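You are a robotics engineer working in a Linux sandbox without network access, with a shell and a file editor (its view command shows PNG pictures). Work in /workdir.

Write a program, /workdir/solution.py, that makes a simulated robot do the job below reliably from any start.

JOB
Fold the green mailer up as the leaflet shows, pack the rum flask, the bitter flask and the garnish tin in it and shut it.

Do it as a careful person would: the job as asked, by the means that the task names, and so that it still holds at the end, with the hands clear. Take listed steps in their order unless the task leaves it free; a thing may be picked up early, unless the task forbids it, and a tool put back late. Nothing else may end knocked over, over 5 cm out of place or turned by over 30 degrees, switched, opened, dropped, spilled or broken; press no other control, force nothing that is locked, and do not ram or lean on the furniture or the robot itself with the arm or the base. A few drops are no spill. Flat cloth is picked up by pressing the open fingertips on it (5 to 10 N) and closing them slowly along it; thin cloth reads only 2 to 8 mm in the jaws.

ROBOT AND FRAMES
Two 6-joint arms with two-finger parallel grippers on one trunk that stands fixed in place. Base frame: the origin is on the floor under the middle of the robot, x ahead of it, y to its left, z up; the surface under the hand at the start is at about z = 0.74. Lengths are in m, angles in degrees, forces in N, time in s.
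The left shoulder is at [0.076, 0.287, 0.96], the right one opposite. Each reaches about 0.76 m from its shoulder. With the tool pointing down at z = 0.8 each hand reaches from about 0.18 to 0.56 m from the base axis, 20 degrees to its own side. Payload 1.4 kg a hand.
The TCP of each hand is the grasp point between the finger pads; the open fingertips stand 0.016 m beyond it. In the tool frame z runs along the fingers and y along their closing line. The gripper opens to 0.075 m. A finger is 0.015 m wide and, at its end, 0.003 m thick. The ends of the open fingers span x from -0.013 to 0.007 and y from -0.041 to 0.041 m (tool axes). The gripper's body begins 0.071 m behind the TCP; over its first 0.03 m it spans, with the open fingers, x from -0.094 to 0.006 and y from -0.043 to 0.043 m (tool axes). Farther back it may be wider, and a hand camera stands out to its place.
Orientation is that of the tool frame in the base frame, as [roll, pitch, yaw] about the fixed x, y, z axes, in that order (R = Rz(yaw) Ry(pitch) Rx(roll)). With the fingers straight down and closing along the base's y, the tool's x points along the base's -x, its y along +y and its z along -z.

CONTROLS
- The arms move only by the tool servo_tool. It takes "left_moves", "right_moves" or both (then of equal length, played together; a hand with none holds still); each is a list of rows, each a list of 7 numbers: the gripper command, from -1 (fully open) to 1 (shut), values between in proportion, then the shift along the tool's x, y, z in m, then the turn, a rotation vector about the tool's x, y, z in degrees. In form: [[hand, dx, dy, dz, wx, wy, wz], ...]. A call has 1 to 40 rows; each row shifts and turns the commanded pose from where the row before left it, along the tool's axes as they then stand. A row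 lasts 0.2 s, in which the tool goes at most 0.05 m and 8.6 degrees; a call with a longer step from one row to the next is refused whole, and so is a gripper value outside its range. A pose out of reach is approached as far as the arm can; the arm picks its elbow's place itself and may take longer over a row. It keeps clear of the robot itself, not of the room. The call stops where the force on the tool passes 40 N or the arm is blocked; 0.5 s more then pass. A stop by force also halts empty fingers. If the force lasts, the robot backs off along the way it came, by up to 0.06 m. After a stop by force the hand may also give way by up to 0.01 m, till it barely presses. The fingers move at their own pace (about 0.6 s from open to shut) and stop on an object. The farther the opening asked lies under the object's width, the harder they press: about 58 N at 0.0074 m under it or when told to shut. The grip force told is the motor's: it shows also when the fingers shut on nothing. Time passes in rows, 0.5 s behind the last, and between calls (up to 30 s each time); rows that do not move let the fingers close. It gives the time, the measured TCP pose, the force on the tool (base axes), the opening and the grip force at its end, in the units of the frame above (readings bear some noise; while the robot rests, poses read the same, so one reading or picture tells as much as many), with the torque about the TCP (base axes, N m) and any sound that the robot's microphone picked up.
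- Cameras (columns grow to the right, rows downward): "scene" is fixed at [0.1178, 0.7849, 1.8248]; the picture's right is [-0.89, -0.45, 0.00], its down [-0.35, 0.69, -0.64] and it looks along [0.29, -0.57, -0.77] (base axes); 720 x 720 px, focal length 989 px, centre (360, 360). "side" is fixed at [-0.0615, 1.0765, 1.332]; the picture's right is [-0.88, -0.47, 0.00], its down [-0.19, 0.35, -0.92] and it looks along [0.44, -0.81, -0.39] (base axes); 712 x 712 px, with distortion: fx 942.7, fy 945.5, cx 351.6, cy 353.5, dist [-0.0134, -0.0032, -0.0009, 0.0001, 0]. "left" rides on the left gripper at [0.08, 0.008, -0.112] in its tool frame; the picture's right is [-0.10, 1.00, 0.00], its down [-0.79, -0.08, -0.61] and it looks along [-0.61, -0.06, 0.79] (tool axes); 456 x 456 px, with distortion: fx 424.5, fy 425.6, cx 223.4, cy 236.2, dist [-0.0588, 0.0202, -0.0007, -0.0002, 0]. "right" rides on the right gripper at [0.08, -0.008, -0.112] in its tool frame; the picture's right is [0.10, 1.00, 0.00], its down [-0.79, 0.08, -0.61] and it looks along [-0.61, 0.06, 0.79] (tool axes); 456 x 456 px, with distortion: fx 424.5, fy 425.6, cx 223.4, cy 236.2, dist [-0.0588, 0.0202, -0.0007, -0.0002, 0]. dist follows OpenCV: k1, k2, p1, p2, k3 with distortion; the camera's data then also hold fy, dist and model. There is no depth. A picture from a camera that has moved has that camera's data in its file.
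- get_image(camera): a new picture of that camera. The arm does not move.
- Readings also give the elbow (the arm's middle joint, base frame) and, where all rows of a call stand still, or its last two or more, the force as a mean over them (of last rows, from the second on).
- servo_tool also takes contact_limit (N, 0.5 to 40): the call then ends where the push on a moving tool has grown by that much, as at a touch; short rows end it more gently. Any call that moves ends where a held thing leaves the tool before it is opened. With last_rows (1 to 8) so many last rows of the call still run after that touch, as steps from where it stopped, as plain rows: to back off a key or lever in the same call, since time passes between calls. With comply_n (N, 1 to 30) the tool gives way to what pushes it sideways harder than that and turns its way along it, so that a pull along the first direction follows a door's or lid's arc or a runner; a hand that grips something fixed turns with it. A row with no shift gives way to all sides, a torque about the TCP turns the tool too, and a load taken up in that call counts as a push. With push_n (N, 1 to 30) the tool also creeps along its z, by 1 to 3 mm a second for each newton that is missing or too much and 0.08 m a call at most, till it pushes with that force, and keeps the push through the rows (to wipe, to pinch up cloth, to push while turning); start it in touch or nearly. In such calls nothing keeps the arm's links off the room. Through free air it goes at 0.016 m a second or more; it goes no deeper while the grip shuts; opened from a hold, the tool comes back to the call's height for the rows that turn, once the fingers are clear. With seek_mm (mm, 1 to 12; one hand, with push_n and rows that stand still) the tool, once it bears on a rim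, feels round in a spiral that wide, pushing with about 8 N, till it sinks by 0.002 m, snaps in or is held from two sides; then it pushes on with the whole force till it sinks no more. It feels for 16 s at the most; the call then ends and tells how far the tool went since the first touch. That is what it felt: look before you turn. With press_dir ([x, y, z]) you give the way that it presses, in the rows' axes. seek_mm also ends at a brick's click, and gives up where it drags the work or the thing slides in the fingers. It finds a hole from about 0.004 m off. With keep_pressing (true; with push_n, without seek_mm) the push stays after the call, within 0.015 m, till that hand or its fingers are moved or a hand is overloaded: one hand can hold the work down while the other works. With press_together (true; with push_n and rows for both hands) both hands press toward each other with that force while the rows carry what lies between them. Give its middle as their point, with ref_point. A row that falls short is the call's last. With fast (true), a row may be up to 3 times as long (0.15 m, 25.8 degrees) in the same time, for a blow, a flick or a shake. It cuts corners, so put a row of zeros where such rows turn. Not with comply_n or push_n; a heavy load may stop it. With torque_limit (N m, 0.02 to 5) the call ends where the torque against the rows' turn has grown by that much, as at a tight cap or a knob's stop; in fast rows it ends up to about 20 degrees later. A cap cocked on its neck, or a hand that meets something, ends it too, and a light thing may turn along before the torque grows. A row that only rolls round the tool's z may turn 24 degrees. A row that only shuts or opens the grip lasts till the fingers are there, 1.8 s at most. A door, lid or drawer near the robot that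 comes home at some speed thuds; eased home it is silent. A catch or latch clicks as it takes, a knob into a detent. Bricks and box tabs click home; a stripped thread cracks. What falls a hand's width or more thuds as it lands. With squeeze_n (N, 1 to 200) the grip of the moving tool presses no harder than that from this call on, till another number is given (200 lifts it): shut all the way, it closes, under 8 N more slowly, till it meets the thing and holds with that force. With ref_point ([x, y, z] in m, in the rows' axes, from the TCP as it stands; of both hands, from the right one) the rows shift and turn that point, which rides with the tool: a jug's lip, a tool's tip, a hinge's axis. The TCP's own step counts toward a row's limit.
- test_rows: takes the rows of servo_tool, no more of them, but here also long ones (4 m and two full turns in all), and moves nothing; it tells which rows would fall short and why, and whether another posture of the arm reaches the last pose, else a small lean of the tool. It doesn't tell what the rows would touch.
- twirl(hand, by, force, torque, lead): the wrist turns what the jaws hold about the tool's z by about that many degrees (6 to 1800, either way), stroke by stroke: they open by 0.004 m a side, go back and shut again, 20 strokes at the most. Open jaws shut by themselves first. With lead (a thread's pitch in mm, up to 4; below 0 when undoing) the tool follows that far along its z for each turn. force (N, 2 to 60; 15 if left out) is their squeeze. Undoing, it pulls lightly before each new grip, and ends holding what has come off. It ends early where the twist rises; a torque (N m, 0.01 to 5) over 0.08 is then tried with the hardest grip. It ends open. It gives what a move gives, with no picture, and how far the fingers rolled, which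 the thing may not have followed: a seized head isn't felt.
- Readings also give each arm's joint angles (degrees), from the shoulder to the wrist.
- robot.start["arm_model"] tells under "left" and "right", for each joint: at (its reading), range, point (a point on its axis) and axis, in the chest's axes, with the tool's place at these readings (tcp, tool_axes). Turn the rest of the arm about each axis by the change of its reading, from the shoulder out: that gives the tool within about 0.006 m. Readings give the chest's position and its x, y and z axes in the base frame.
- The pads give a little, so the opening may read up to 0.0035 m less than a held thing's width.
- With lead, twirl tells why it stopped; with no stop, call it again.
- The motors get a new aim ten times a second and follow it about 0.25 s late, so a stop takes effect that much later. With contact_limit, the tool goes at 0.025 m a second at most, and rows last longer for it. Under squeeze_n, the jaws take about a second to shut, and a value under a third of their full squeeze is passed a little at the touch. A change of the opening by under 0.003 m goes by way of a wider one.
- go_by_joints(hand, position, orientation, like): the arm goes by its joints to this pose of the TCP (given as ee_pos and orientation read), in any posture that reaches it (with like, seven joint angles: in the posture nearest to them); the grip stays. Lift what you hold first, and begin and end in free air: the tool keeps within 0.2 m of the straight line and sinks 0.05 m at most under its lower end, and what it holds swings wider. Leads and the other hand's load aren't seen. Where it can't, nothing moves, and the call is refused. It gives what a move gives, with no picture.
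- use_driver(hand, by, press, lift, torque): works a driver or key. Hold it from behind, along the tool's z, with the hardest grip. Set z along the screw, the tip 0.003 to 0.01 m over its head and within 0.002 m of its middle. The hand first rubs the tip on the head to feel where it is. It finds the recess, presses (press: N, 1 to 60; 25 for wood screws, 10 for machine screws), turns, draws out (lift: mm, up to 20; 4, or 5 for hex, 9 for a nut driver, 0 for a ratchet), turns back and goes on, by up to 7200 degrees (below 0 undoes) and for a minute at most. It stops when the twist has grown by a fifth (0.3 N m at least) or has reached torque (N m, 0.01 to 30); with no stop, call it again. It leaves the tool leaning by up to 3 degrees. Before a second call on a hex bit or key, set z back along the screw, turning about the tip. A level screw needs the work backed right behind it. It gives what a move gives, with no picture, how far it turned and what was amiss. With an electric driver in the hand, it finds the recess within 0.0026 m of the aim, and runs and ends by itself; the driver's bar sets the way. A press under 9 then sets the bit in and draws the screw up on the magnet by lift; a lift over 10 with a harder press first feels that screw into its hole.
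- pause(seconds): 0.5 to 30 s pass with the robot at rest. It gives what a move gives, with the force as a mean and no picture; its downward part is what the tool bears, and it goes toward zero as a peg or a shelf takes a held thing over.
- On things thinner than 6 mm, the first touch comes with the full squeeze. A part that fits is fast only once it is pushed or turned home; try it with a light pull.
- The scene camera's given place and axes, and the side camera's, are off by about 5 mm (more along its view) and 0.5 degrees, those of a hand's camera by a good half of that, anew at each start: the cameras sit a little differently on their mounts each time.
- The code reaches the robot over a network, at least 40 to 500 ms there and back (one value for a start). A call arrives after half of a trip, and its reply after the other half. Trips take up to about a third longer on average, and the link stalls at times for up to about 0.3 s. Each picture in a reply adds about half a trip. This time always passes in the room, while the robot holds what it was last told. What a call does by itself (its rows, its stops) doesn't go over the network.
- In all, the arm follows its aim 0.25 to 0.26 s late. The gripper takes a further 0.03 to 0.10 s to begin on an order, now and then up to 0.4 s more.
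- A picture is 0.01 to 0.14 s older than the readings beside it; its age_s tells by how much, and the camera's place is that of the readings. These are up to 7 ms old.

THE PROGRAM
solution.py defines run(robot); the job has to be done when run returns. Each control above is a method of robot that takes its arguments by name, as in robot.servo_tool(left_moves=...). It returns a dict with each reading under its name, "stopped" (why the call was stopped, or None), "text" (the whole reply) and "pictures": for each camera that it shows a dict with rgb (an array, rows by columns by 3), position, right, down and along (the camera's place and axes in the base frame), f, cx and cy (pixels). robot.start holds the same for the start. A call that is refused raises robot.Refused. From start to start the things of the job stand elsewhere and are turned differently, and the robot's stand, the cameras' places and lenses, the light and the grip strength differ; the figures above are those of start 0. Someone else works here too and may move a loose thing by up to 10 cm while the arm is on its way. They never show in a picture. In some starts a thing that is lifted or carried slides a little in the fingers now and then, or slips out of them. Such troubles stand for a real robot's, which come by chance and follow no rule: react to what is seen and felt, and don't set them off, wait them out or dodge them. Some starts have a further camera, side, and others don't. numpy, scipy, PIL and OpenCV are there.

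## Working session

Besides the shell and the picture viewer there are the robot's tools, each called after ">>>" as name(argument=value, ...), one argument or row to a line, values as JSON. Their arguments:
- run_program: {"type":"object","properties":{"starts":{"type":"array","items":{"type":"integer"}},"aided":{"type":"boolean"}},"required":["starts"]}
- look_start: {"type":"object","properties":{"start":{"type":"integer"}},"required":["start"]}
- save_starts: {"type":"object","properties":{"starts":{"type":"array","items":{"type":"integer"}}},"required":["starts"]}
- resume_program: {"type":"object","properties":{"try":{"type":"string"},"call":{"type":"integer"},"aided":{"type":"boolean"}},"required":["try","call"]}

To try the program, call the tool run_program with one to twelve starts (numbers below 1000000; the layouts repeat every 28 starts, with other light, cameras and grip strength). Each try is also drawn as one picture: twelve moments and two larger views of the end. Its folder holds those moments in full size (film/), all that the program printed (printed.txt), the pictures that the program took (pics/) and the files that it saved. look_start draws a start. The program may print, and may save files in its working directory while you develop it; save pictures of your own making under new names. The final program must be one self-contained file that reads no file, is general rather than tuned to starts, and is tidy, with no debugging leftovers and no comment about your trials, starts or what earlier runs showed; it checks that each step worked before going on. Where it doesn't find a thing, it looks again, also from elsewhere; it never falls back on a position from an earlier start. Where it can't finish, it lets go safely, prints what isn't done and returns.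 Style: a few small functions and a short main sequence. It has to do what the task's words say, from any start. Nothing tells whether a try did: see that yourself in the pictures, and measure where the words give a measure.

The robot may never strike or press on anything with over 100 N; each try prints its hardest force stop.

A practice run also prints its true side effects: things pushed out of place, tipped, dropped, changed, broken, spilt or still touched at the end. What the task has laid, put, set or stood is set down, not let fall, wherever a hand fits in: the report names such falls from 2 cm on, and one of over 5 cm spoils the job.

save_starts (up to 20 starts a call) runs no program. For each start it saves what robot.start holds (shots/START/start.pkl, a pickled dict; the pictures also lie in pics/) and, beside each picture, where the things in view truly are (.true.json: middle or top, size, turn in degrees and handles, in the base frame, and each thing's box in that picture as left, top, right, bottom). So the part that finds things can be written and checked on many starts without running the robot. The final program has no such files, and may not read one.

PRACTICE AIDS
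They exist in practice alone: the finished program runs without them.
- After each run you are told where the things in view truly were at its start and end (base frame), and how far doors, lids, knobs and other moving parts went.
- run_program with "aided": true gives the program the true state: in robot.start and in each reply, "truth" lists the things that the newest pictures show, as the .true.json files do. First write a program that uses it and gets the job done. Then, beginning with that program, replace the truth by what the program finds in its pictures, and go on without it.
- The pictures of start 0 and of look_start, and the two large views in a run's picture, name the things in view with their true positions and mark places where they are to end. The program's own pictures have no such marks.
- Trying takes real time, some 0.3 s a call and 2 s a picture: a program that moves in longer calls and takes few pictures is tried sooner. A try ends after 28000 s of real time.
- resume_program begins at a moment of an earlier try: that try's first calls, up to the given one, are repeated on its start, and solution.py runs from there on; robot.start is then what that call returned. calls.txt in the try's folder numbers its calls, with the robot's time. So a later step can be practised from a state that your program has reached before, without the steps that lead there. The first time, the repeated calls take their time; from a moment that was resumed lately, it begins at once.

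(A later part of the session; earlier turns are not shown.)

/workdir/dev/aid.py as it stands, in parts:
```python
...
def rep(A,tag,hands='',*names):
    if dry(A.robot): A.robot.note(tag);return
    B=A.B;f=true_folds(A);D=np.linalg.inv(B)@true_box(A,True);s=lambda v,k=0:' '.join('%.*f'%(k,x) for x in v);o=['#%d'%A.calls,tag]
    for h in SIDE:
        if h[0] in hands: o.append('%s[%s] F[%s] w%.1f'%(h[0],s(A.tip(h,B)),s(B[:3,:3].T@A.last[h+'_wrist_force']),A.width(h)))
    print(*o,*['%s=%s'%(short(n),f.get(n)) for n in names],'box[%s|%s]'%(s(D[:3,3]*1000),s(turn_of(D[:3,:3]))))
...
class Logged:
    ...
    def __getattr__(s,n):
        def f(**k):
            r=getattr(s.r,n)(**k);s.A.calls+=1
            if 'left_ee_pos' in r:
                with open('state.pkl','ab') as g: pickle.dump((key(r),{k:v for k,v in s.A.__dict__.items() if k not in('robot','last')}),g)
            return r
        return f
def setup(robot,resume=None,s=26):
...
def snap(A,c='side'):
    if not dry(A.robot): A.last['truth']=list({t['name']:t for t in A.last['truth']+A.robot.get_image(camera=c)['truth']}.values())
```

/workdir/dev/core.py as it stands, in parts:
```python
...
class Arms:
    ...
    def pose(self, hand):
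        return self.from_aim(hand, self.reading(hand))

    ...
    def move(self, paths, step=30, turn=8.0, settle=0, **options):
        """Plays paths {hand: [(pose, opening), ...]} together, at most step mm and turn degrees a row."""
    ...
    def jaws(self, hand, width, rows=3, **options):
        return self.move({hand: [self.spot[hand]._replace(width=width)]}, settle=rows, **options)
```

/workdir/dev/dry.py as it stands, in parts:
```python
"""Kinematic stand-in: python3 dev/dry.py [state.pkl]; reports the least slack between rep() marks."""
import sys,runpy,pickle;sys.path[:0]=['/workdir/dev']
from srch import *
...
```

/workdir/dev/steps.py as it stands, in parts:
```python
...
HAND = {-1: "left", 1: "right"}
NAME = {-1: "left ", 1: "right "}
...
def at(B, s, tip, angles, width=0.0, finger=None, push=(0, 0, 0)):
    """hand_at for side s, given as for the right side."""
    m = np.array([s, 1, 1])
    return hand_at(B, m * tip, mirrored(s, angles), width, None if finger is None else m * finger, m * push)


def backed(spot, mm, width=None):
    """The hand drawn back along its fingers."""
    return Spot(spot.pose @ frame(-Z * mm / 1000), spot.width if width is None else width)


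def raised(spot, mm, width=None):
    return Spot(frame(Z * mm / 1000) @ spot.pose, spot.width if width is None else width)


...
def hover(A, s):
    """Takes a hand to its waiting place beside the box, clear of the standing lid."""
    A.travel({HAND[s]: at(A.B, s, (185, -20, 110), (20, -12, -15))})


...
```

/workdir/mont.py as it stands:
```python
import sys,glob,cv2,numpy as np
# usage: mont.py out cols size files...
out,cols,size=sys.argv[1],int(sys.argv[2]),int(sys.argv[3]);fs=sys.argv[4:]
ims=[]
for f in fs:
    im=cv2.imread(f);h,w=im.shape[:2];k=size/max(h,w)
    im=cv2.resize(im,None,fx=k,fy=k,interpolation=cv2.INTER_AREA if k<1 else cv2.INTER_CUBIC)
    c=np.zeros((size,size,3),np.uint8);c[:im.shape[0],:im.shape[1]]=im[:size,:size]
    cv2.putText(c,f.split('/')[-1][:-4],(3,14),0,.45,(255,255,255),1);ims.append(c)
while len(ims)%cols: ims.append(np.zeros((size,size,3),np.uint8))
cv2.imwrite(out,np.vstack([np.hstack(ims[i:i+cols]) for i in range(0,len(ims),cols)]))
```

>>> resume_program(
  try="032_start26",
  call=82,
  aided=true,
)

```text
start 26: the program ran to its end; ended at 298 s after 71 calls; force stops 0; side effects: gift box front is still touched; picture: runs/035_start26/film.png
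truly, at the start (base frame, m): green mailer middle [0.434, 0.072, 0.741], turned -97.0 degrees; rum flask middle [0.603, -0.36, 0.76], turned 101.0 degrees; green mailer inside top [0.437, 0.071, 0.743], turned -97.0 degrees; bitter flask middle [0.585, -0.27, 0.76], turned 97.0 degrees; garnish tin middle [0.567, -0.18, 0.759], turned 104.0 degrees; green mailer front wall middle [0.346, 0.082, 0.741], turned to 0.0 degrees (shut 90.0, open 0.0); green mailer right front ear middle [0.334, -0.038, 0.741], turned to -0.0 degrees (shut 90.0, open 0.0); green mailer left front ear middle [0.361, 0.201, 0.741], turned to -0.0 degrees (shut 90.0, open 0.0); green mailer right outer wall middle [0.419, -0.058, 0.741], turned to -0.0 degrees (shut 90.0, open 0.0); green mailer right wall top middle [0.415, -0.092, 0.741], turned to 0.0 degrees (shut 90.0, open 0.0); green mailer right inner wall middle [0.411, -0.126, 0.741], turned to 0.0 degrees (shut 90.0, open 0.0); green mailer left outer wall middle [0.448, 0.201, 0.741], turned to -0.0 degrees (shut 90.0, open 0.0); green mailer back wall middle [0.521, 0.062, 0.741], turned to -0.0 degrees (shut 90.0, open 0.0); green mailer right back ear middle [0.506, -0.057, 0.741], turned to 0.0 degrees (shut 90.0, open 0.0); green mailer left wall top middle [0.452, 0.235, 0.741], turned to 0.0 degrees (shut 90.0, open 0.0); green mailer left inner wall middle [0.456, 0.269, 0.741], turned to 0.0 degrees (shut 90.0, open 0.0)
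truly, at the end (base frame, m): green mailer middle [0.404, 0.255, 0.741], turned -89.0 degrees; rum flask middle [0.614, -0.35, 0.76], turned 89.0 degrees; green mailer inside top [0.408, 0.255, 0.743], turned -89.0 degrees; bitter flask middle [0.615, -0.258, 0.76], turned 85.0 degrees; garnish tin middle [0.616, -0.166, 0.759], turned 92.0 degrees; green mailer front wall middle [0.346, 0.254, 0.773], turned to 86.9 degrees (shut 90.0, open 0.0); green mailer left front ear middle [0.344, 0.374, 0.772], turned to 0.1 degrees (shut 90.0, open 0.0); green mailer right wall top middle [0.407, 0.117, 0.794], turned to 39.2 degrees (shut 90.0, open 0.0); green mailer right inner wall middle [0.406, 0.144, 0.813], turned to 60.2 degrees (shut 90.0, open 0.0); green mailer left outer wall middle [0.402, 0.385, 0.742], turned to 0.7 degrees (shut 90.0, open 0.0); green mailer right outer wall middle [0.406, 0.137, 0.766], turned to 51.1 degrees (shut 90.0, open 0.0); green mailer right lid wing middle [0.478, 0.146, 0.859], turned to 1.4 degrees (shut 90.0, open 0.0); green mailer right front ear middle [0.373, 0.158, 0.773], turned to 86.8 degrees (shut 90.0, open 0.0); green mailer back wall middle [0.465, 0.256, 0.773], turned to 81.9 degrees (shut 90.0, open 0.0); green mailer left wall top middle [0.401, 0.42, 0.742], turned to 0.9 degrees (shut 90.0, open 0.0); green mailer right back ear middle [0.442, 0.16, 0.775], turned to 88.2 degrees (shut 90.0, open 0.0)
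truly, parts that move: green mailer front wall turns from 90 (shut) to 0 (open) degrees: 0 at the start, 0 to 89.8 on the way, 86.9 at the end; green mailer right front ear turns from 90 (shut) to 0 (open) degrees: -0 at the start, -0 to 160.9 on the way, 86.8 at the end; green mailer left front ear turns from 90 (shut) to 0 (open) degrees: -0 at the start, -0 to 0.1 on the way, 0.1 at the end; green mailer right outer wall turns from 90 (shut) to 0 (open) degrees: -0 at the start, -0 to 90.4 on the way, 51.1 at the end; green mailer right wall top turns from 90 (shut) to 0 (open) degrees: 0 at the start, -0.1 to 71 on the way, 39.2 at the end; green mailer right inner wall turns from 90 (shut) to 0 (open) degrees: 0 at the start, 0 to 109.1 on the way, 60.2 at the end; green mailer left outer wall turns from 90 (shut) to 0 (open) degrees: -0 at the start, -0.1 to 2.4 on the way, 0.7 at the end; green mailer back wall turns from 90 (shut) to 0 (open) degrees: -0 at the start, -0 to 148.3 on the way, 81.9 at the end
resume left [ 0.4  0.2 -2.5]
resume right [1.  1.6 0.6]
#87 pin l[-159 10 -2] F[-1 4 17] w0.0 box[0 0 -0|0 0 -0]
#89 behind r[100 155 82] F[5 -8 2] w0.0 bk=51.0 box[-0 -0 0|-0 -0 0]
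#92 fold r[67 3 31] F[0 -1 20] w0.0 bk=148.2 lid=2.3 rbkE=-25.3 box[-0 -0 0|-0 -0 0]
#99 rest bk=None lid=None rwing=1.4 rbkE=None box[-0 1 1|25 -0 0]
#102 clamp l[-46 -71 37] F[-0 -3 9] w2.4 fr=65.7 box[0 4 -0|0 0 -0]
#104 held l[-46 -60 41] F[-1 -1 6] w2.4 fr=86.8 box[0 -0 -0|0 -0 -0]
#106 behind r[136 75 14] F[-4 6 -2] w0.0 rbkE=-7.7 box[-0 -0 -0|0 0 0]
#107 fold120 r[79 23 24] F[4 -2 0] w0.0 rbkE=112.4 bk=84.3 box[-0 -0 -0|0 -0 0]
#108 fold165 r[57 45 20] F[6 -2 1] w0.0 rbkE=160.4 bk=73.4 box[-0 -0 -0|0 -0 0]
#109 fold178 r[54 54 18] F[7 -6 2] w0.0 rbkE=171.9 bk=69.4 box[-0 -0 -0|0 -0 0]
#113 rest rbkE=89.6 bk=69.5 box[-0 -0 -0|0 -0 0]
#115 behind r[135 -67 18] F[2 0 -1] w0.0 rfrE=-0.0 box[0 -0 -0|-0 -0 -0]
#116 fold120 r[79 -17 19] F[2 -2 1] w0.0 rfrE=112.3 fr=86.8 box[0 -0 -0|0 0 0]
#117 fold165 r[55 -37 20] F[3 -2 3] w0.0 rfrE=159.1 fr=86.8 box[0 -0 -0|-0 -0 0]
#118 fold178 r[53 -39 20] F[1 5 -1] w0.0 rfrE=160.9 fr=86.7 box[0 -0 -0|-0 -0 0]
#122 rest rfrE=86.8 fr=86.7 box[0 -0 -0|0 0 -0]
#126 pushed r[99 42 127] F[-2 6 1] w0.0 bk=92.4 lid=6.9 rbkE=89.6 box[0 0 3|3 -0 -0]
#130 rest bk=83.5 rbkE=89.6 rfrE=86.8 box[0 0 -0|0 0 -0]
#134 tipped l[-51 -58 57] F[1 -0 0] w2.4 r[264 -9 15] F[-1 0 2] w0.0 fr=82.3 router=0.2 rtop=-0.0 rinner=-0.0 box[-2 2 14|-4 -5 -0]
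#136 under l[-49 -58 41] F[-1 -4 12] w2.4 r[208 -7 11] F[4 -1 1] w0.0 fr=86.9 router=7.6 rtop=5.4 rinner=4.9 box[-5 2 -0|0 -0 0]
#137 up45 r[177 -7 79] F[2 1 -2] w0.0 router=33.5 rtop=12.1 rinner=11.2 bk=80.8 rbkE=89.5 rfrE=86.8 box[-5 2 -0|0 0 0]
#138 up100 r[82 -8 111] F[8 -5 1] w0.0 router=90.4 rtop=8.1 rinner=6.6 bk=80.8 rbkE=90.1 rfrE=90.0 box[-5 2 -0|0 -0 1]
#141 roll125 r[92 -0 96] F[0 -1 2] w61.6 router=90.4 rtop=25.3 rinner=12.5 bk=80.7 fr=86.9 box[-5 2 -0|0 -0 1]
#143 roll178 r[71 -1 62] F[3 -3 3] w59.7 router=90.4 rtop=59.5 rinner=28.5 bk=81.3 fr=86.9 box[-5 2 -0|0 -0 1]
#145 roll222 r[73 1 42] F[2 -0 4] w44.7 router=90.2 rtop=65.3 rinner=62.1 bk=81.9 fr=86.9 box[-5 2 -0|0 -0 1]
#147 roll262 r[86 -2 32] F[4 -2 1] w16.1 router=89.3 rtop=68.4 rinner=101.9 bk=82.2 fr=86.9 box[-5 2 -0|0 0 1]
#149 squeezed r[89 -3 31] F[4 -2 2] w8.8 router=89.9 rtop=71.0 rinner=109.1 bk=82.5 fr=86.8 box[-5 2 -0|0 0 0]
[]
#153 free router=51.1 rtop=39.2 rinner=60.3 bk=81.9 fr=86.9 box[-4 2 -0|0 0 0]
```

```bash
cd /workdir; R=runs/$(ls runs | tail -1); cat $R/printed.txt | head -22; python3 mont.py pics/m.png 3 420 $(ls $R/pics/*side.png | tail -9)
```

```text
resume left [ 0.4  0.2 -2.5]
resume right [1.  1.6 0.6]
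#87 pin l[-159 10 -2] F[-1 4 17] w0.0 box[0 0 -0|0 0 -0]
#89 behind r[100 155 82] F[5 -8 2] w0.0 bk=51.0 box[-0 -0 0|-0 -0 0]
#92 fold r[67 3 31] F[0 -1 20] w0.0 bk=148.2 lid=2.3 rbkE=-25.3 box[-0 -0 0|-0 -0 0]
#99 rest bk=None lid=None rwing=1.4 rbkE=None box[-0 1 1|25 -0 0]
#102 clamp l[-46 -71 37] F[-0 -3 9] w2.4 fr=65.7 box[0 4 -0|0 0 -0]
#104 held l[-46 -60 41] F[-1 -1 6] w2.4 fr=86.8 box[0 -0 -0|0 -0 -0]
#106 behind r[136 75 14] F[-4 6 -2] w0.0 rbkE=-7.7 box[-0 -0 -0|0 0 0]
#107 fold120 r[79 23 24] F[4 -2 0] w0.0 rbkE=112.4 bk=84.3 box[-0 -0 -0|0 -0 0]
#108 fold165 r[57 45 20] F[6 -2 1] w0.0 rbkE=160.4 bk=73.4 box[-0 -0 -0|0 -0 0]
#109 fold178 r[54 54 18] F[7 -6 2] w0.0 rbkE=171.9 bk=69.4 box[-0 -0 -0|0 -0 0]
#113 rest rbkE=89.6 bk=69.5 box[-0 -0 -0|0 -0 0]
#115 behind r[135 -67 18] F[2 0 -1] w0.0 rfrE=-0.0 box[0 -0 -0|-0 -0 -0]
#116 fold120 r[79 -17 19] F[2 -2 1] w0.0 rfrE=112.3 fr=86.8 box[0 -0 -0|0 0 0]
#117 fold165 r[55 -37 20] F[3 -2 3] w0.0 rfrE=159.1 fr=86.8 box[0 -0 -0|-0 -0 0]
#118 fold178 r[53 -39 20] F[1 5 -1] w0.0 rfrE=160.9 fr=86.7 box[0 -0 -0|-0 -0 0]
#122 rest rfrE=86.8 fr=86.7 box[0 -0 -0|0 0 -0]
#126 pushed r[99 42 127] F[-2 6 1] w0.0 bk=92.4 lid=6.9 rbkE=89.6 box[0 0 3|3 -0 -0]
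#130 rest bk=83.5 rbkE=89.6 rfrE=86.8 box[0 0 -0|0 0 -0]
#134 tipped l[-51 -58 57] F[1 -0 0] w2.4 r[264 -9 15] F[-1 0 2] w0.0 fr=82.3 router=0.2 rtop=-0.0 rinner=-0.0 box[-2 2 14|-4 -5 -0]
#136 under l[-49 -58 41] F[-1 -4 12] w2.4 r[208 -7 11] F[4 -1 1] w0.0 fr=86.9 router=7.6 rtop=5.4 rinner=4.9 box[-5 2 -0|0 -0 0]
```

View /workdir/pics/m.png

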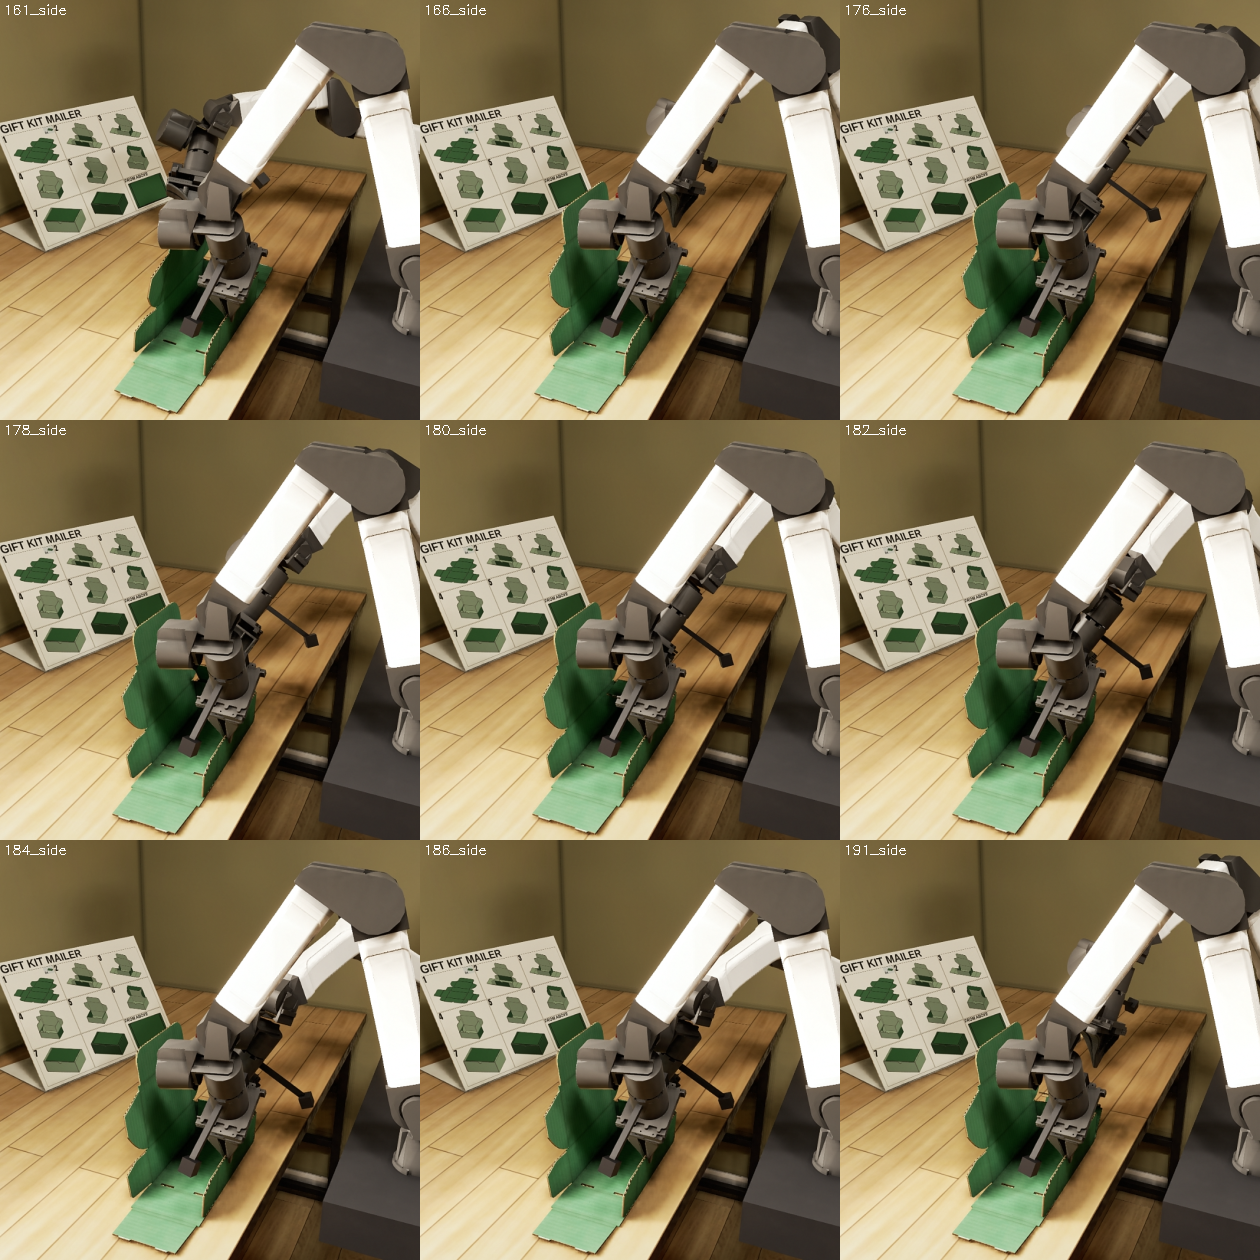

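```bash
cd /workdir; python3 - <<'E'
s=open('dev/aid.py').read()
s=s.replace("s.A.calls+=1\n","s.A.calls+=1\n            for l in r.get('text','').split('\\n'):\n                if any(w in l for w in('click','thud','crack','heard','sound')): print('  HEARD',l[:150])\n")
open('dev/aid.py','w').write(s)
E
cat > solution.py <<'E'
import sys; sys.path[:0]=['/workdir/dev']
from steps import *
def run(robot):
    A=setup(robot,(35,147));s=1
    h, n = HAND[s], NAME[s]; N = (n + 'outer', n + 'top', n + 'inner')
    print(A.last['text'][:900])
    Q=lambda z,w,f=0: at(A.B,s,(95,-10+(24-z)*.58,z),(0,-30,-90),w,push=(0,0,-f))
    A.move({h:[Q(24,11.5)]},settle=2);rep(A,'near',h[0],*N,'back','front')
    for z,f in ((18,0),(14,0),(10,0),(6,0),(6,10),(6,18)):
        A.move({h:[Q(z,11.5,f)]},step=4,settle=2);rep(A,'down %d %d'%(z,f),h[0],*N,'back','front')
    A.jaws(h,0);rep(A,'squeeze',h[0],*N,'back','front')
    A.jaws(h,25);rep(A,'open',h[0],*N,'back','front')
    A.move({h:[Q(20,30)]});A.move({h: [backed(A.spot[h], 70)]});rep(A,'free',h[0],*N,'back','front');snap(A,'right')
E
```

```text
(no output)
```

>>> resume_program(
  try="035_start26",
  call=147,
  aided=true,
)

```text
start 26: the program crashed; ended at 287 s after 0 calls; force stops 0; side effects: gift box front is still touched; gift box right side is still touched; gift box right inner is still touched; picture: runs/036_start26/film.png
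truly, at the start (base frame, m): green mailer middle [0.434, 0.072, 0.741], turned -97.0 degrees; rum flask middle [0.603, -0.36, 0.76], turned 101.0 degrees; green mailer inside top [0.437, 0.071, 0.743], turned -97.0 degrees; bitter flask middle [0.585, -0.27, 0.76], turned 97.0 degrees; garnish tin middle [0.567, -0.18, 0.759], turned 104.0 degrees; green mailer front wall middle [0.346, 0.082, 0.741], turned to 0.0 degrees (shut 90.0, open 0.0); green mailer right front ear middle [0.334, -0.038, 0.741], turned to -0.0 degrees (shut 90.0, open 0.0); green mailer left front ear middle [0.361, 0.201, 0.741], turned to -0.0 degrees (shut 90.0, open 0.0); green mailer right outer wall middle [0.419, -0.058, 0.741], turned to -0.0 degrees (shut 90.0, open 0.0); green mailer right wall top middle [0.415, -0.092, 0.741], turned to 0.0 degrees (shut 90.0, open 0.0); green mailer right inner wall middle [0.411, -0.126, 0.741], turned to 0.0 degrees (shut 90.0, open 0.0); green mailer left outer wall middle [0.448, 0.201, 0.741], turned to -0.0 degrees (shut 90.0, open 0.0); green mailer back wall middle [0.521, 0.062, 0.741], turned to -0.0 degrees (shut 90.0, open 0.0); green mailer right back ear middle [0.506, -0.057, 0.741], turned to 0.0 degrees (shut 90.0, open 0.0); green mailer left wall top middle [0.452, 0.235, 0.741], turned to 0.0 degrees (shut 90.0, open 0.0); green mailer left inner wall middle [0.456, 0.269, 0.741], turned to 0.0 degrees (shut 90.0, open 0.0)
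truly, at the end (base frame, m): green mailer middle [0.404, 0.256, 0.741], turned -88.0 degrees; rum flask middle [0.614, -0.35, 0.76], turned 89.0 degrees; green mailer inside top [0.408, 0.256, 0.743], turned -88.0 degrees; bitter flask middle [0.615, -0.258, 0.76], turned 85.0 degrees; garnish tin middle [0.616, -0.166, 0.759], turned 92.0 degrees; green mailer right inner wall middle [0.407, 0.169, 0.776], turned to 93.0 degrees (shut 90.0, open 0.0); green mailer right outer wall middle [0.407, 0.157, 0.773], turned to 89.1 degrees (shut 90.0, open 0.0); green mailer right wall top middle [0.407, 0.16, 0.805], turned to 77.1 degrees (shut 90.0, open 0.0); green mailer right front ear middle [0.374, 0.16, 0.773], turned to 89.4 degrees (shut 90.0, open 0.0); green mailer right back ear middle [0.443, 0.161, 0.775], turned to 89.3 degrees (shut 90.0, open 0.0); green mailer front wall middle [0.346, 0.254, 0.773], turned to 86.7 degrees (shut 90.0, open 0.0); green mailer left front ear middle [0.343, 0.374, 0.772], turned to 0.1 degrees (shut 90.0, open 0.0); green mailer right lid wing middle [0.478, 0.147, 0.859], turned to 1.4 degrees (shut 90.0, open 0.0); green mailer left outer wall middle [0.401, 0.385, 0.742], turned to 0.8 degrees (shut 90.0, open 0.0); green mailer back wall middle [0.465, 0.257, 0.773], turned to 82.3 degrees (shut 90.0, open 0.0); green mailer left wall top middle [0.4, 0.42, 0.742], turned to 0.8 degrees (shut 90.0, open 0.0)
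truly, parts that move: green mailer front wall turns from 90 (shut) to 0 (open) degrees: 0 at the start, 0 to 89.6 on the way, 86.7 at the end; green mailer right front ear turns from 90 (shut) to 0 (open) degrees: -0 at the start, -0 to 160.6 on the way, 89.4 at the end; green mailer left front ear turns from 90 (shut) to 0 (open) degrees: -0 at the start, -0 to 0.1 on the way, 0.1 at the end; green mailer right outer wall turns from 90 (shut) to 0 (open) degrees: -0 at the start, -0 to 90.4 on the way, 89.1 at the end; green mailer right wall top turns from 90 (shut) to 0 (open) degrees: 0 at the start, -0.1 to 77.1 on the way, 77.1 at the end; green mailer right inner wall turns from 90 (shut) to 0 (open) degrees: 0 at the start, 0 to 93 on the way, 93 at the end; green mailer left outer wall turns from 90 (shut) to 0 (open) degrees: -0 at the start, -0.1 to 2.4 on the way, 0.8 at the end; green mailer back wall turns from 90 (shut) to 0 (open) degrees: -0 at the start, -0 to 148.1 on the way, 82.3 at the end
Traceback (most recent call last):
  File "solution.py", line 4, in run
    A=setup(robot,(35,147));s=1
  File "/workdir/dev/aid.py", line 64, in setup
    A.__dict__.update(recall(*resume))
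                      ~~~~~~^^^^^^^^^
  File "/workdir/dev/aid.py", line 46, in recall
    return [v for k,v in states(glob.glob('/workdir/runs/%03d_*/state.pkl'%run)[0]) if v['calls']==call][0]
           ~~~~~~~~~~~~~~~~~~~~~~~~~~~~~~~~~~~~~~~~~~~~~~~~~~~~~~~~~~~~~~~~~~~~~~~~~~~~~~~~~~~~~~~~~~~~~^^^
IndexError: list index out of range
```

```bash
cd /workdir; sed -i "s/if v\['calls'\]==call\]\[0\]/if v['calls']<=call][-1]|{'calls':call}/" dev/aid.py; python3 dev/dry.py 2>&1 | tail -3
```

```text
  14 free 
  14 end 
11 calls
```

>>> resume_program(
  try="035_start26",
  call=147,
  aided=true,
)

```text
start 26: the program ran to its end; ended at 305 s after 12 calls; force stops 0; side effects: gift box front is still touched; gift box right inner is still touched; picture: runs/037_start26/film.png
truly, at the start (base frame, m): green mailer middle [0.434, 0.072, 0.741], turned -97.0 degrees; rum flask middle [0.603, -0.36, 0.76], turned 101.0 degrees; green mailer inside top [0.437, 0.071, 0.743], turned -97.0 degrees; bitter flask middle [0.585, -0.27, 0.76], turned 97.0 degrees; garnish tin middle [0.567, -0.18, 0.759], turned 104.0 degrees; green mailer front wall middle [0.346, 0.082, 0.741], turned to 0.0 degrees (shut 90.0, open 0.0); green mailer right front ear middle [0.334, -0.038, 0.741], turned to -0.0 degrees (shut 90.0, open 0.0); green mailer left front ear middle [0.361, 0.201, 0.741], turned to -0.0 degrees (shut 90.0, open 0.0); green mailer right outer wall middle [0.419, -0.058, 0.741], turned to -0.0 degrees (shut 90.0, open 0.0); green mailer right wall top middle [0.415, -0.092, 0.741], turned to 0.0 degrees (shut 90.0, open 0.0); green mailer right inner wall middle [0.411, -0.126, 0.741], turned to 0.0 degrees (shut 90.0, open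 0.0); green mailer left outer wall middle [0.448, 0.201, 0.741], turned to -0.0 degrees (shut 90.0, open 0.0); green mailer back wall middle [0.521, 0.062, 0.741], turned to -0.0 degrees (shut 90.0, open 0.0); green mailer right back ear middle [0.506, -0.057, 0.741], turned to 0.0 degrees (shut 90.0, open 0.0); green mailer left wall top middle [0.452, 0.235, 0.741], turned to 0.0 degrees (shut 90.0, open 0.0); green mailer left inner wall middle [0.456, 0.269, 0.741], turned to 0.0 degrees (shut 90.0, open 0.0)
truly, at the end (base frame, m): green mailer middle [0.405, 0.254, 0.742], turned -89.0 degrees; rum flask middle [0.614, -0.35, 0.76], turned 89.0 degrees; green mailer inside top [0.409, 0.254, 0.743], turned -89.0 degrees; bitter flask middle [0.615, -0.258, 0.76], turned 85.0 degrees; garnish tin middle [0.616, -0.166, 0.759], turned 92.0 degrees; green mailer right inner wall middle [0.407, 0.162, 0.808], turned to 66.8 degrees (shut 90.0, open 0.0); green mailer front wall middle [0.347, 0.253, 0.773], turned to 86.5 degrees (shut 90.0, open 0.0); green mailer right front ear middle [0.373, 0.157, 0.773], turned to 86.9 degrees (shut 90.0, open 0.0); green mailer right wall top middle [0.407, 0.13, 0.802], turned to 43.3 degrees (shut 90.0, open 0.0); green mailer left front ear middle [0.345, 0.373, 0.772], turned to 0.1 degrees (shut 90.0, open 0.0); green mailer right outer wall middle [0.407, 0.142, 0.771], turned to 64.7 degrees (shut 90.0, open 0.0); green mailer right back ear middle [0.443, 0.159, 0.775], turned to 88.3 degrees (shut 90.0, open 0.0); green mailer left outer wall middle [0.403, 0.384, 0.742], turned to 0.6 degrees (shut 90.0, open 0.0); green mailer right lid wing middle [0.478, 0.145, 0.859], turned to 1.4 degrees (shut 90.0, open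 0.0); green mailer back wall middle [0.466, 0.255, 0.773], turned to 82.3 degrees (shut 90.0, open 0.0); green mailer left wall top middle [0.402, 0.419, 0.742], turned to 0.8 degrees (shut 90.0, open 0.0)
truly, parts that move: green mailer front wall turns from 90 (shut) to 0 (open) degrees: 0 at the start, 0 to 86.7 on the way, 86.5 at the end; green mailer right front ear turns from 90 (shut) to 0 (open) degrees: -0 at the start, -0 to 89.7 on the way, 86.9 at the end; green mailer left front ear turns from 90 (shut) to 0 (open) degrees: -0 at the start, -0 to 0.1 on the way, 0.1 at the end; green mailer right outer wall turns from 90 (shut) to 0 (open) degrees: -0 at the start, -0 to 90.2 on the way, 64.7 at the end; green mailer right wall top turns from 90 (shut) to 0 (open) degrees: 0 at the start, 0 to 77.1 on the way, 43.3 at the end; green mailer right inner wall turns from 90 (shut) to 0 (open) degrees: 0 at the start, 0 to 111.2 on the way, 66.8 at the end; green mailer left outer wall turns from 90 (shut) to 0 (open) degrees: -0 at the start, -0 to 0.8 on the way, 0.6 at the end; green mailer back wall turns from 90 (shut) to 0 (open) degrees: -0 at the start, -0 to 82.5 on the way, 82.3 at the end
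resume left [ 3.7 -1.4  4.1]
resume right [ 8.1 10.3  8.2]
taken
STOP stopped in row 3 (right hand): the held thing left the tool; the commanded pose is now the measured one []
#148 near r[94 -6 30] F[10 -6 -0] w11.7 router=89.8 rtop=68.8 rinner=108.1 bk=82.4 fr=86.4 box[1 1 1|0 -0 0]
#149 down 18 0 r[94 -5 23] F[4 -3 3] w11.8 router=89.8 rtop=69.4 rinner=107.9 bk=82.5 fr=86.4 box[0 2 -0|0 0 -0]
#150 down 14 0 r[95 -4 17] F[5 -3 2] w11.7 router=89.8 rtop=69.5 rinner=108.3 bk=82.5 fr=86.4 box[0 2 -0|0 0 -0]
#151 down 10 0 r[95 -2 12] F[4 -3 4] w11.7 router=89.8 rtop=69.5 rinner=108.4 bk=82.5 fr=86.4 box[0 2 -0|0 0 -0]
#152 down 6 0 r[95 -1 8] F[1 -1 3] w11.6 router=89.8 rtop=69.4 rinner=108.8 bk=82.5 fr=86.4 box[0 2 -0|0 0 -0]
#153 down 6 10 r[95 -3 5] F[-2 1 15] w11.7 router=89.8 rtop=69.4 rinner=108.8 bk=82.5 fr=86.3 box[0 2 -0|0 0 -0]
#154 down 6 18 r[95 -4 2] F[2 -2 22] w11.6 router=89.8 rtop=69.4 rinner=108.8 bk=82.5 fr=86.3 box[0 2 -0|0 0 -0]
#155 squeeze r[96 -4 3] F[3 -2 22] w8.4 router=90.2 rtop=68.9 rinner=111.2 bk=82.5 fr=86.3 box[0 2 -0|0 0 -0]
#156 open r[103 -5 2] F[5 -2 24] w25.1 router=90.0 rtop=69.1 rinner=110.9 bk=82.5 fr=86.3 box[0 2 -0|0 0 -0]
#158 free r[96 -43 78] F[-6 3 0] w30.1 router=64.8 rtop=43.3 rinner=66.8 bk=82.3 fr=86.5 box[2 1 -0|0 0 -1]
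```

```bash
cd /workdir; cat >> dev/steps.py <<'E'


PALM = np.array([0.006, 0, -0.071])


def with_palm(spot, force):
    """The same place, pressing down with the edge of the palm."""
    return spot._replace(load=np.r_[-Z * force, np.cross(spot.pose[:3, :3] @ PALM, -Z * force)])
E
cat > solution.py <<'E'
import sys; sys.path[:0]=['/workdir/dev']
from steps import *
def run(robot):
    A=setup(robot,(37,149));s=1
    h, n = HAND[s], NAME[s]; N = (n + 'outer', n + 'top', n + 'inner')
    Q=lambda z,w,f=0: with_palm(at(A.B,s,(95,38,z),(0,-52,-90),w),f)
    A.move({h:[Q(26,11.5)]},step=8,settle=2);rep(A,'near',h[0],*N,'back','front')
    for z,f in ((20,0),(16,0),(13,0),(13,10),(13,18),(13,25)):
        A.move({h:[Q(z,11.5,f)]},step=4,settle=2);rep(A,'down %d %d'%(z,f),h[0],*N,'back','front')
    A.jaws(h,0);rep(A,'squeeze',h[0],*N,'back','front')
    A.jaws(h,25);rep(A,'open',h[0],*N,'back','front')
    A.move({h:[Q(20,30)]});A.move({h: [raised(A.spot[h], 70)]});rep(A,'free',h[0],*N,'back','front');hover(A,s);snap(A,'right')
E
python3 dev/dry.py | awk 'NF>2'
```

```text
   2 near r/right front ear:7 r/right outer:2 r/right top:1 r/right inner:1
   3 down 20 0 r/right front ear:5 r/right outer:2 r/right top:1 r/right inner:1
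   5 down 16 0 r/right front ear:3 r/right outer:2 r/right top:2 r/right inner:2
   6 down 13 0 r/right front ear:2 r/right outer:2 r/right top:1 r/right inner:1
   7 down 13 10 r/right front ear:2 r/right outer:2 r/right top:1 r/right inner:1
   8 down 13 18 r/right front ear:2 r/right outer:2 r/right top:1 r/right inner:1
   9 down 13 25 r/right front ear:2 r/right outer:2 r/right top:1 r/right inner:1
  11 squeeze r/right front ear:2 r/right outer:2 r/right top:1 r/right inner:1
  12 open r/right front ear:2 r/right outer:2 r/right top:1 r/right inner:1
  14 free r/right front ear:5 r/right outer:2 r/right top:1 r/right inner:1
```

>>> resume_program(
  try="037_start26",
  call=149,
  aided=true,
)

```text
start 26: the program ran to its end; ended at 312 s after 13 calls; force stops 1, the hardest at 40 N; side effects: gift box front is still touched; picture: runs/038_start26/film.png
truly, at the start (base frame, m): green mailer middle [0.434, 0.072, 0.741], turned -97.0 degrees; rum flask middle [0.603, -0.36, 0.76], turned 101.0 degrees; green mailer inside top [0.437, 0.071, 0.743], turned -97.0 degrees; bitter flask middle [0.585, -0.27, 0.76], turned 97.0 degrees; garnish tin middle [0.567, -0.18, 0.759], turned 104.0 degrees; green mailer front wall middle [0.346, 0.082, 0.741], turned to 0.0 degrees (shut 90.0, open 0.0); green mailer right front ear middle [0.334, -0.038, 0.741], turned to -0.0 degrees (shut 90.0, open 0.0); green mailer left front ear middle [0.361, 0.201, 0.741], turned to -0.0 degrees (shut 90.0, open 0.0); green mailer right outer wall middle [0.419, -0.058, 0.741], turned to -0.0 degrees (shut 90.0, open 0.0); green mailer right wall top middle [0.415, -0.092, 0.741], turned to 0.0 degrees (shut 90.0, open 0.0); green mailer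 right inner wall middle [0.411, -0.126, 0.741], turned to 0.0 degrees (shut 90.0, open 0.0); green mailer left outer wall middle [0.448, 0.201, 0.741], turned to -0.0 degrees (shut 90.0, open 0.0); green mailer back wall middle [0.521, 0.062, 0.741], turned to -0.0 degrees (shut 90.0, open 0.0); green mailer right back ear middle [0.506, -0.057, 0.741], turned to 0.0 degrees (shut 90.0, open 0.0); green mailer left wall top middle [0.452, 0.235, 0.741], turned to 0.0 degrees (shut 90.0, open 0.0); green mailer left inner wall middle [0.456, 0.269, 0.741], turned to 0.0 degrees (shut 90.0, open 0.0)
truly, at the end (base frame, m): green mailer middle [0.428, 0.257, 0.742], turned -89.0 degrees; rum flask middle [0.614, -0.35, 0.76], turned 89.0 degrees; green mailer inside top [0.432, 0.257, 0.744], turned -89.0 degrees; bitter flask middle [0.615, -0.258, 0.76], turned 85.0 degrees; garnish tin middle [0.616, -0.166, 0.759], turned 92.0 degrees; green mailer front wall middle [0.367, 0.256, 0.774], turned to 81.6 degrees (shut 90.0, open 0.0); green mailer left front ear middle [0.365, 0.376, 0.773], turned to 0.1 degrees (shut 90.0, open 0.0); green mailer right wall top middle [0.431, 0.118, 0.794], turned to 41.9 degrees (shut 90.0, open 0.0); green mailer right inner wall middle [0.431, 0.147, 0.809], turned to 65.2 degrees (shut 90.0, open 0.0); green mailer left outer wall middle [0.426, 0.387, 0.743], turned to 0.6 degrees (shut 90.0, open 0.0); green mailer right outer wall middle [0.43, 0.138, 0.766], turned to 50.0 degrees (shut 90.0, open 0.0); green mailer right front ear middle [0.394, 0.16, 0.776], turned to 86.6 degrees (shut 90.0, open 0.0); green mailer back wall middle [0.489, 0.258, 0.773], turned to 81.6 degrees (shut 90.0, open 0.0); green mailer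 left wall top middle [0.425, 0.422, 0.743], turned to 0.8 degrees (shut 90.0, open 0.0); green mailer right lid wing middle [0.504, 0.148, 0.858], turned to 1.4 degrees (shut 90.0, open 0.0); green mailer right back ear middle [0.466, 0.161, 0.775], turned to 86.7 degrees (shut 90.0, open 0.0)
truly, parts that move: green mailer front wall turns from 90 (shut) to 0 (open) degrees: 0 at the start, 0 to 86.7 on the way, 81.6 at the end; green mailer right front ear turns from 90 (shut) to 0 (open) degrees: -0 at the start, -0 to 90.5 on the way, 86.6 at the end; green mailer left front ear turns from 90 (shut) to 0 (open) degrees: -0 at the start, -0 to 0.1 on the way, 0.1 at the end; green mailer right outer wall turns from 90 (shut) to 0 (open) degrees: -0 at the start, -0 to 90.4 on the way, 50 at the end; green mailer right wall top turns from 90 (shut) to 0 (open) degrees: 0 at the start, 0 to 77.1 on the way, 41.9 at the end; green mailer right inner wall turns from 90 (shut) to 0 (open) degrees: 0 at the start, 0 to 112.3 on the way, 65.2 at the end; green mailer left outer wall turns from 90 (shut) to 0 (open) degrees: -0 at the start, -0 to 0.8 on the way, 0.6 at the end; green mailer back wall turns from 90 (shut) to 0 (open) degrees: -0 at the start, -0 to 82.5 on the way, 81.6 at the end
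resume left [ 0.3  1.5 -0.2]
resume right [1.5 0.6 4.8]
#150 near r[91 29 19] F[-2 -2 4] w11.2 router=90.0 rtop=69.3 rinner=108.8 bk=82.5 fr=82.8 box[-4 18 0|0 0 1]
#151 down 20 0 r[91 31 19] F[-1 -5 11] w11.0 router=90.0 rtop=69.3 rinner=108.8 bk=82.5 fr=82.6 box[-4 19 0|1 0 1]
#152 down 16 0 r[91 31 18] F[2 -9 13] w11.0 router=90.2 rtop=69.3 rinner=108.8 bk=82.5 fr=82.5 box[-4 20 1|1 1 1]
#153 down 13 0 r[91 32 18] F[3 -8 17] w11.6 router=90.4 rtop=68.8 rinner=109.2 bk=82.5 fr=82.5 box[-4 20 0|1 1 1]
#154 down 13 10 r[91 33 16] F[3 -10 27] w11.7 router=90.4 rtop=68.7 rinner=109.3 bk=82.5 fr=82.4 box[-4 20 1|1 1 1]
#155 down 13 18 r[94 31 8] F[4 -10 29] w11.6 router=90.4 rtop=68.8 rinner=109.1 bk=82.5 fr=82.4 box[-5 21 1|1 1 1]
#156 down 13 25 r[94 30 5] F[5 -12 36] w11.8 router=90.4 rtop=68.8 rinner=109.1 bk=82.5 fr=82.4 box[-5 21 1|1 1 1]
STOP stopped in row 1 (right hand): the force on the tool passed its limit at 40 N (the readings are from after the stop); the commanded pose is now the measured one []
#157 squeeze r[89 36 20] F[6 -3 14] w8.6 router=90.4 rtop=67.7 rinner=112.3 bk=82.5 fr=82.4 box[-6 26 1|1 1 1]
#158 open r[87 33 6] F[-3 -5 35] w25.1 router=88.8 rtop=66.7 rinner=95.3 bk=82.4 fr=81.9 box[-7 25 1|1 1 1]
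#160 free r[96 33 73] F[1 -1 -1] w30.4 router=79.7 rtop=46.1 rinner=72.0 bk=81.7 fr=81.5 box[-0 23 1|-0 -1 -0]
```

```bash
cd /workdir; ls; ls dev runs | head -100; wc -l dev/*.py solution.py; cat solution.py
```

```text
dev
mont.py
pics
runs
shots
solution.py
start0
viz.py
dev:
__pycache__
aid.py
arm0.py
arm1.py
cal0.py
cal1.py
chk.py
core.py
dry.py
fit0.py
kin.py
lay.py
model.py
probe.py
shape.py
srch.py
steps.py
steps_old.py
t.py
t2.py

runs:
003_start26
004_start26
005_start0
005_start26
006_start26
007_start26
008_start26
009_start26
010_start26
011_start26
012_start26
013_start26
014_start26
015_start26
016_start26
017_start26
018_start26
019_start26
020_start26
021_start26
022_start26
023_start26
024_start26
025_start26
026_start26
027_start26
028_start26
029_start26
030_start26
031_start26
032_start26
033_start26
034_start26
035_start26
036_start26
037_start26
038_start26
   70 dev/aid.py
   54 dev/arm0.py
   36 dev/arm1.py
   26 dev/cal0.py
   33 dev/cal1.py
   42 dev/chk.py
  115 dev/core.py
   49 dev/dry.py
   52 dev/fit0.py
   96 dev/kin.py
   10 dev/lay.py
   39 dev/model.py
   14 dev/probe.py
   25 dev/shape.py
   57 dev/srch.py
  272 dev/steps.py
  130 dev/steps_old.py
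    7 dev/t.py
    9 dev/t2.py
   12 solution.py
 1148 total
import sys; sys.path[:0]=['/workdir/dev']
from steps import *
def run(robot):
    A=setup(robot,(37,149));s=1
    h, n = HAND[s], NAME[s]; N = (n + 'outer', n + 'top', n + 'inner')
    Q=lambda z,w,f=0: with_palm(at(A.B,s,(95,38,z),(0,-52,-90),w),f)
    A.move({h:[Q(26,11.5)]},step=8,settle=2);rep(A,'near',h[0],*N,'back','front')
    for z,f in ((20,0),(16,0),(13,0),(13,10),(13,18),(13,25)):
        A.move({h:[Q(z,11.5,f)]},step=4,settle=2);rep(A,'down %d %d'%(z,f),h[0],*N,'back','front')
    A.jaws(h,0);rep(A,'squeeze',h[0],*N,'back','front')
    A.jaws(h,25);rep(A,'open',h[0],*N,'back','front')
    A.move({h:[Q(20,30)]});A.move({h: [raised(A.spot[h], 70)]});rep(A,'free',h[0],*N,'back','front');hover(A,s);snap(A,'right')
```

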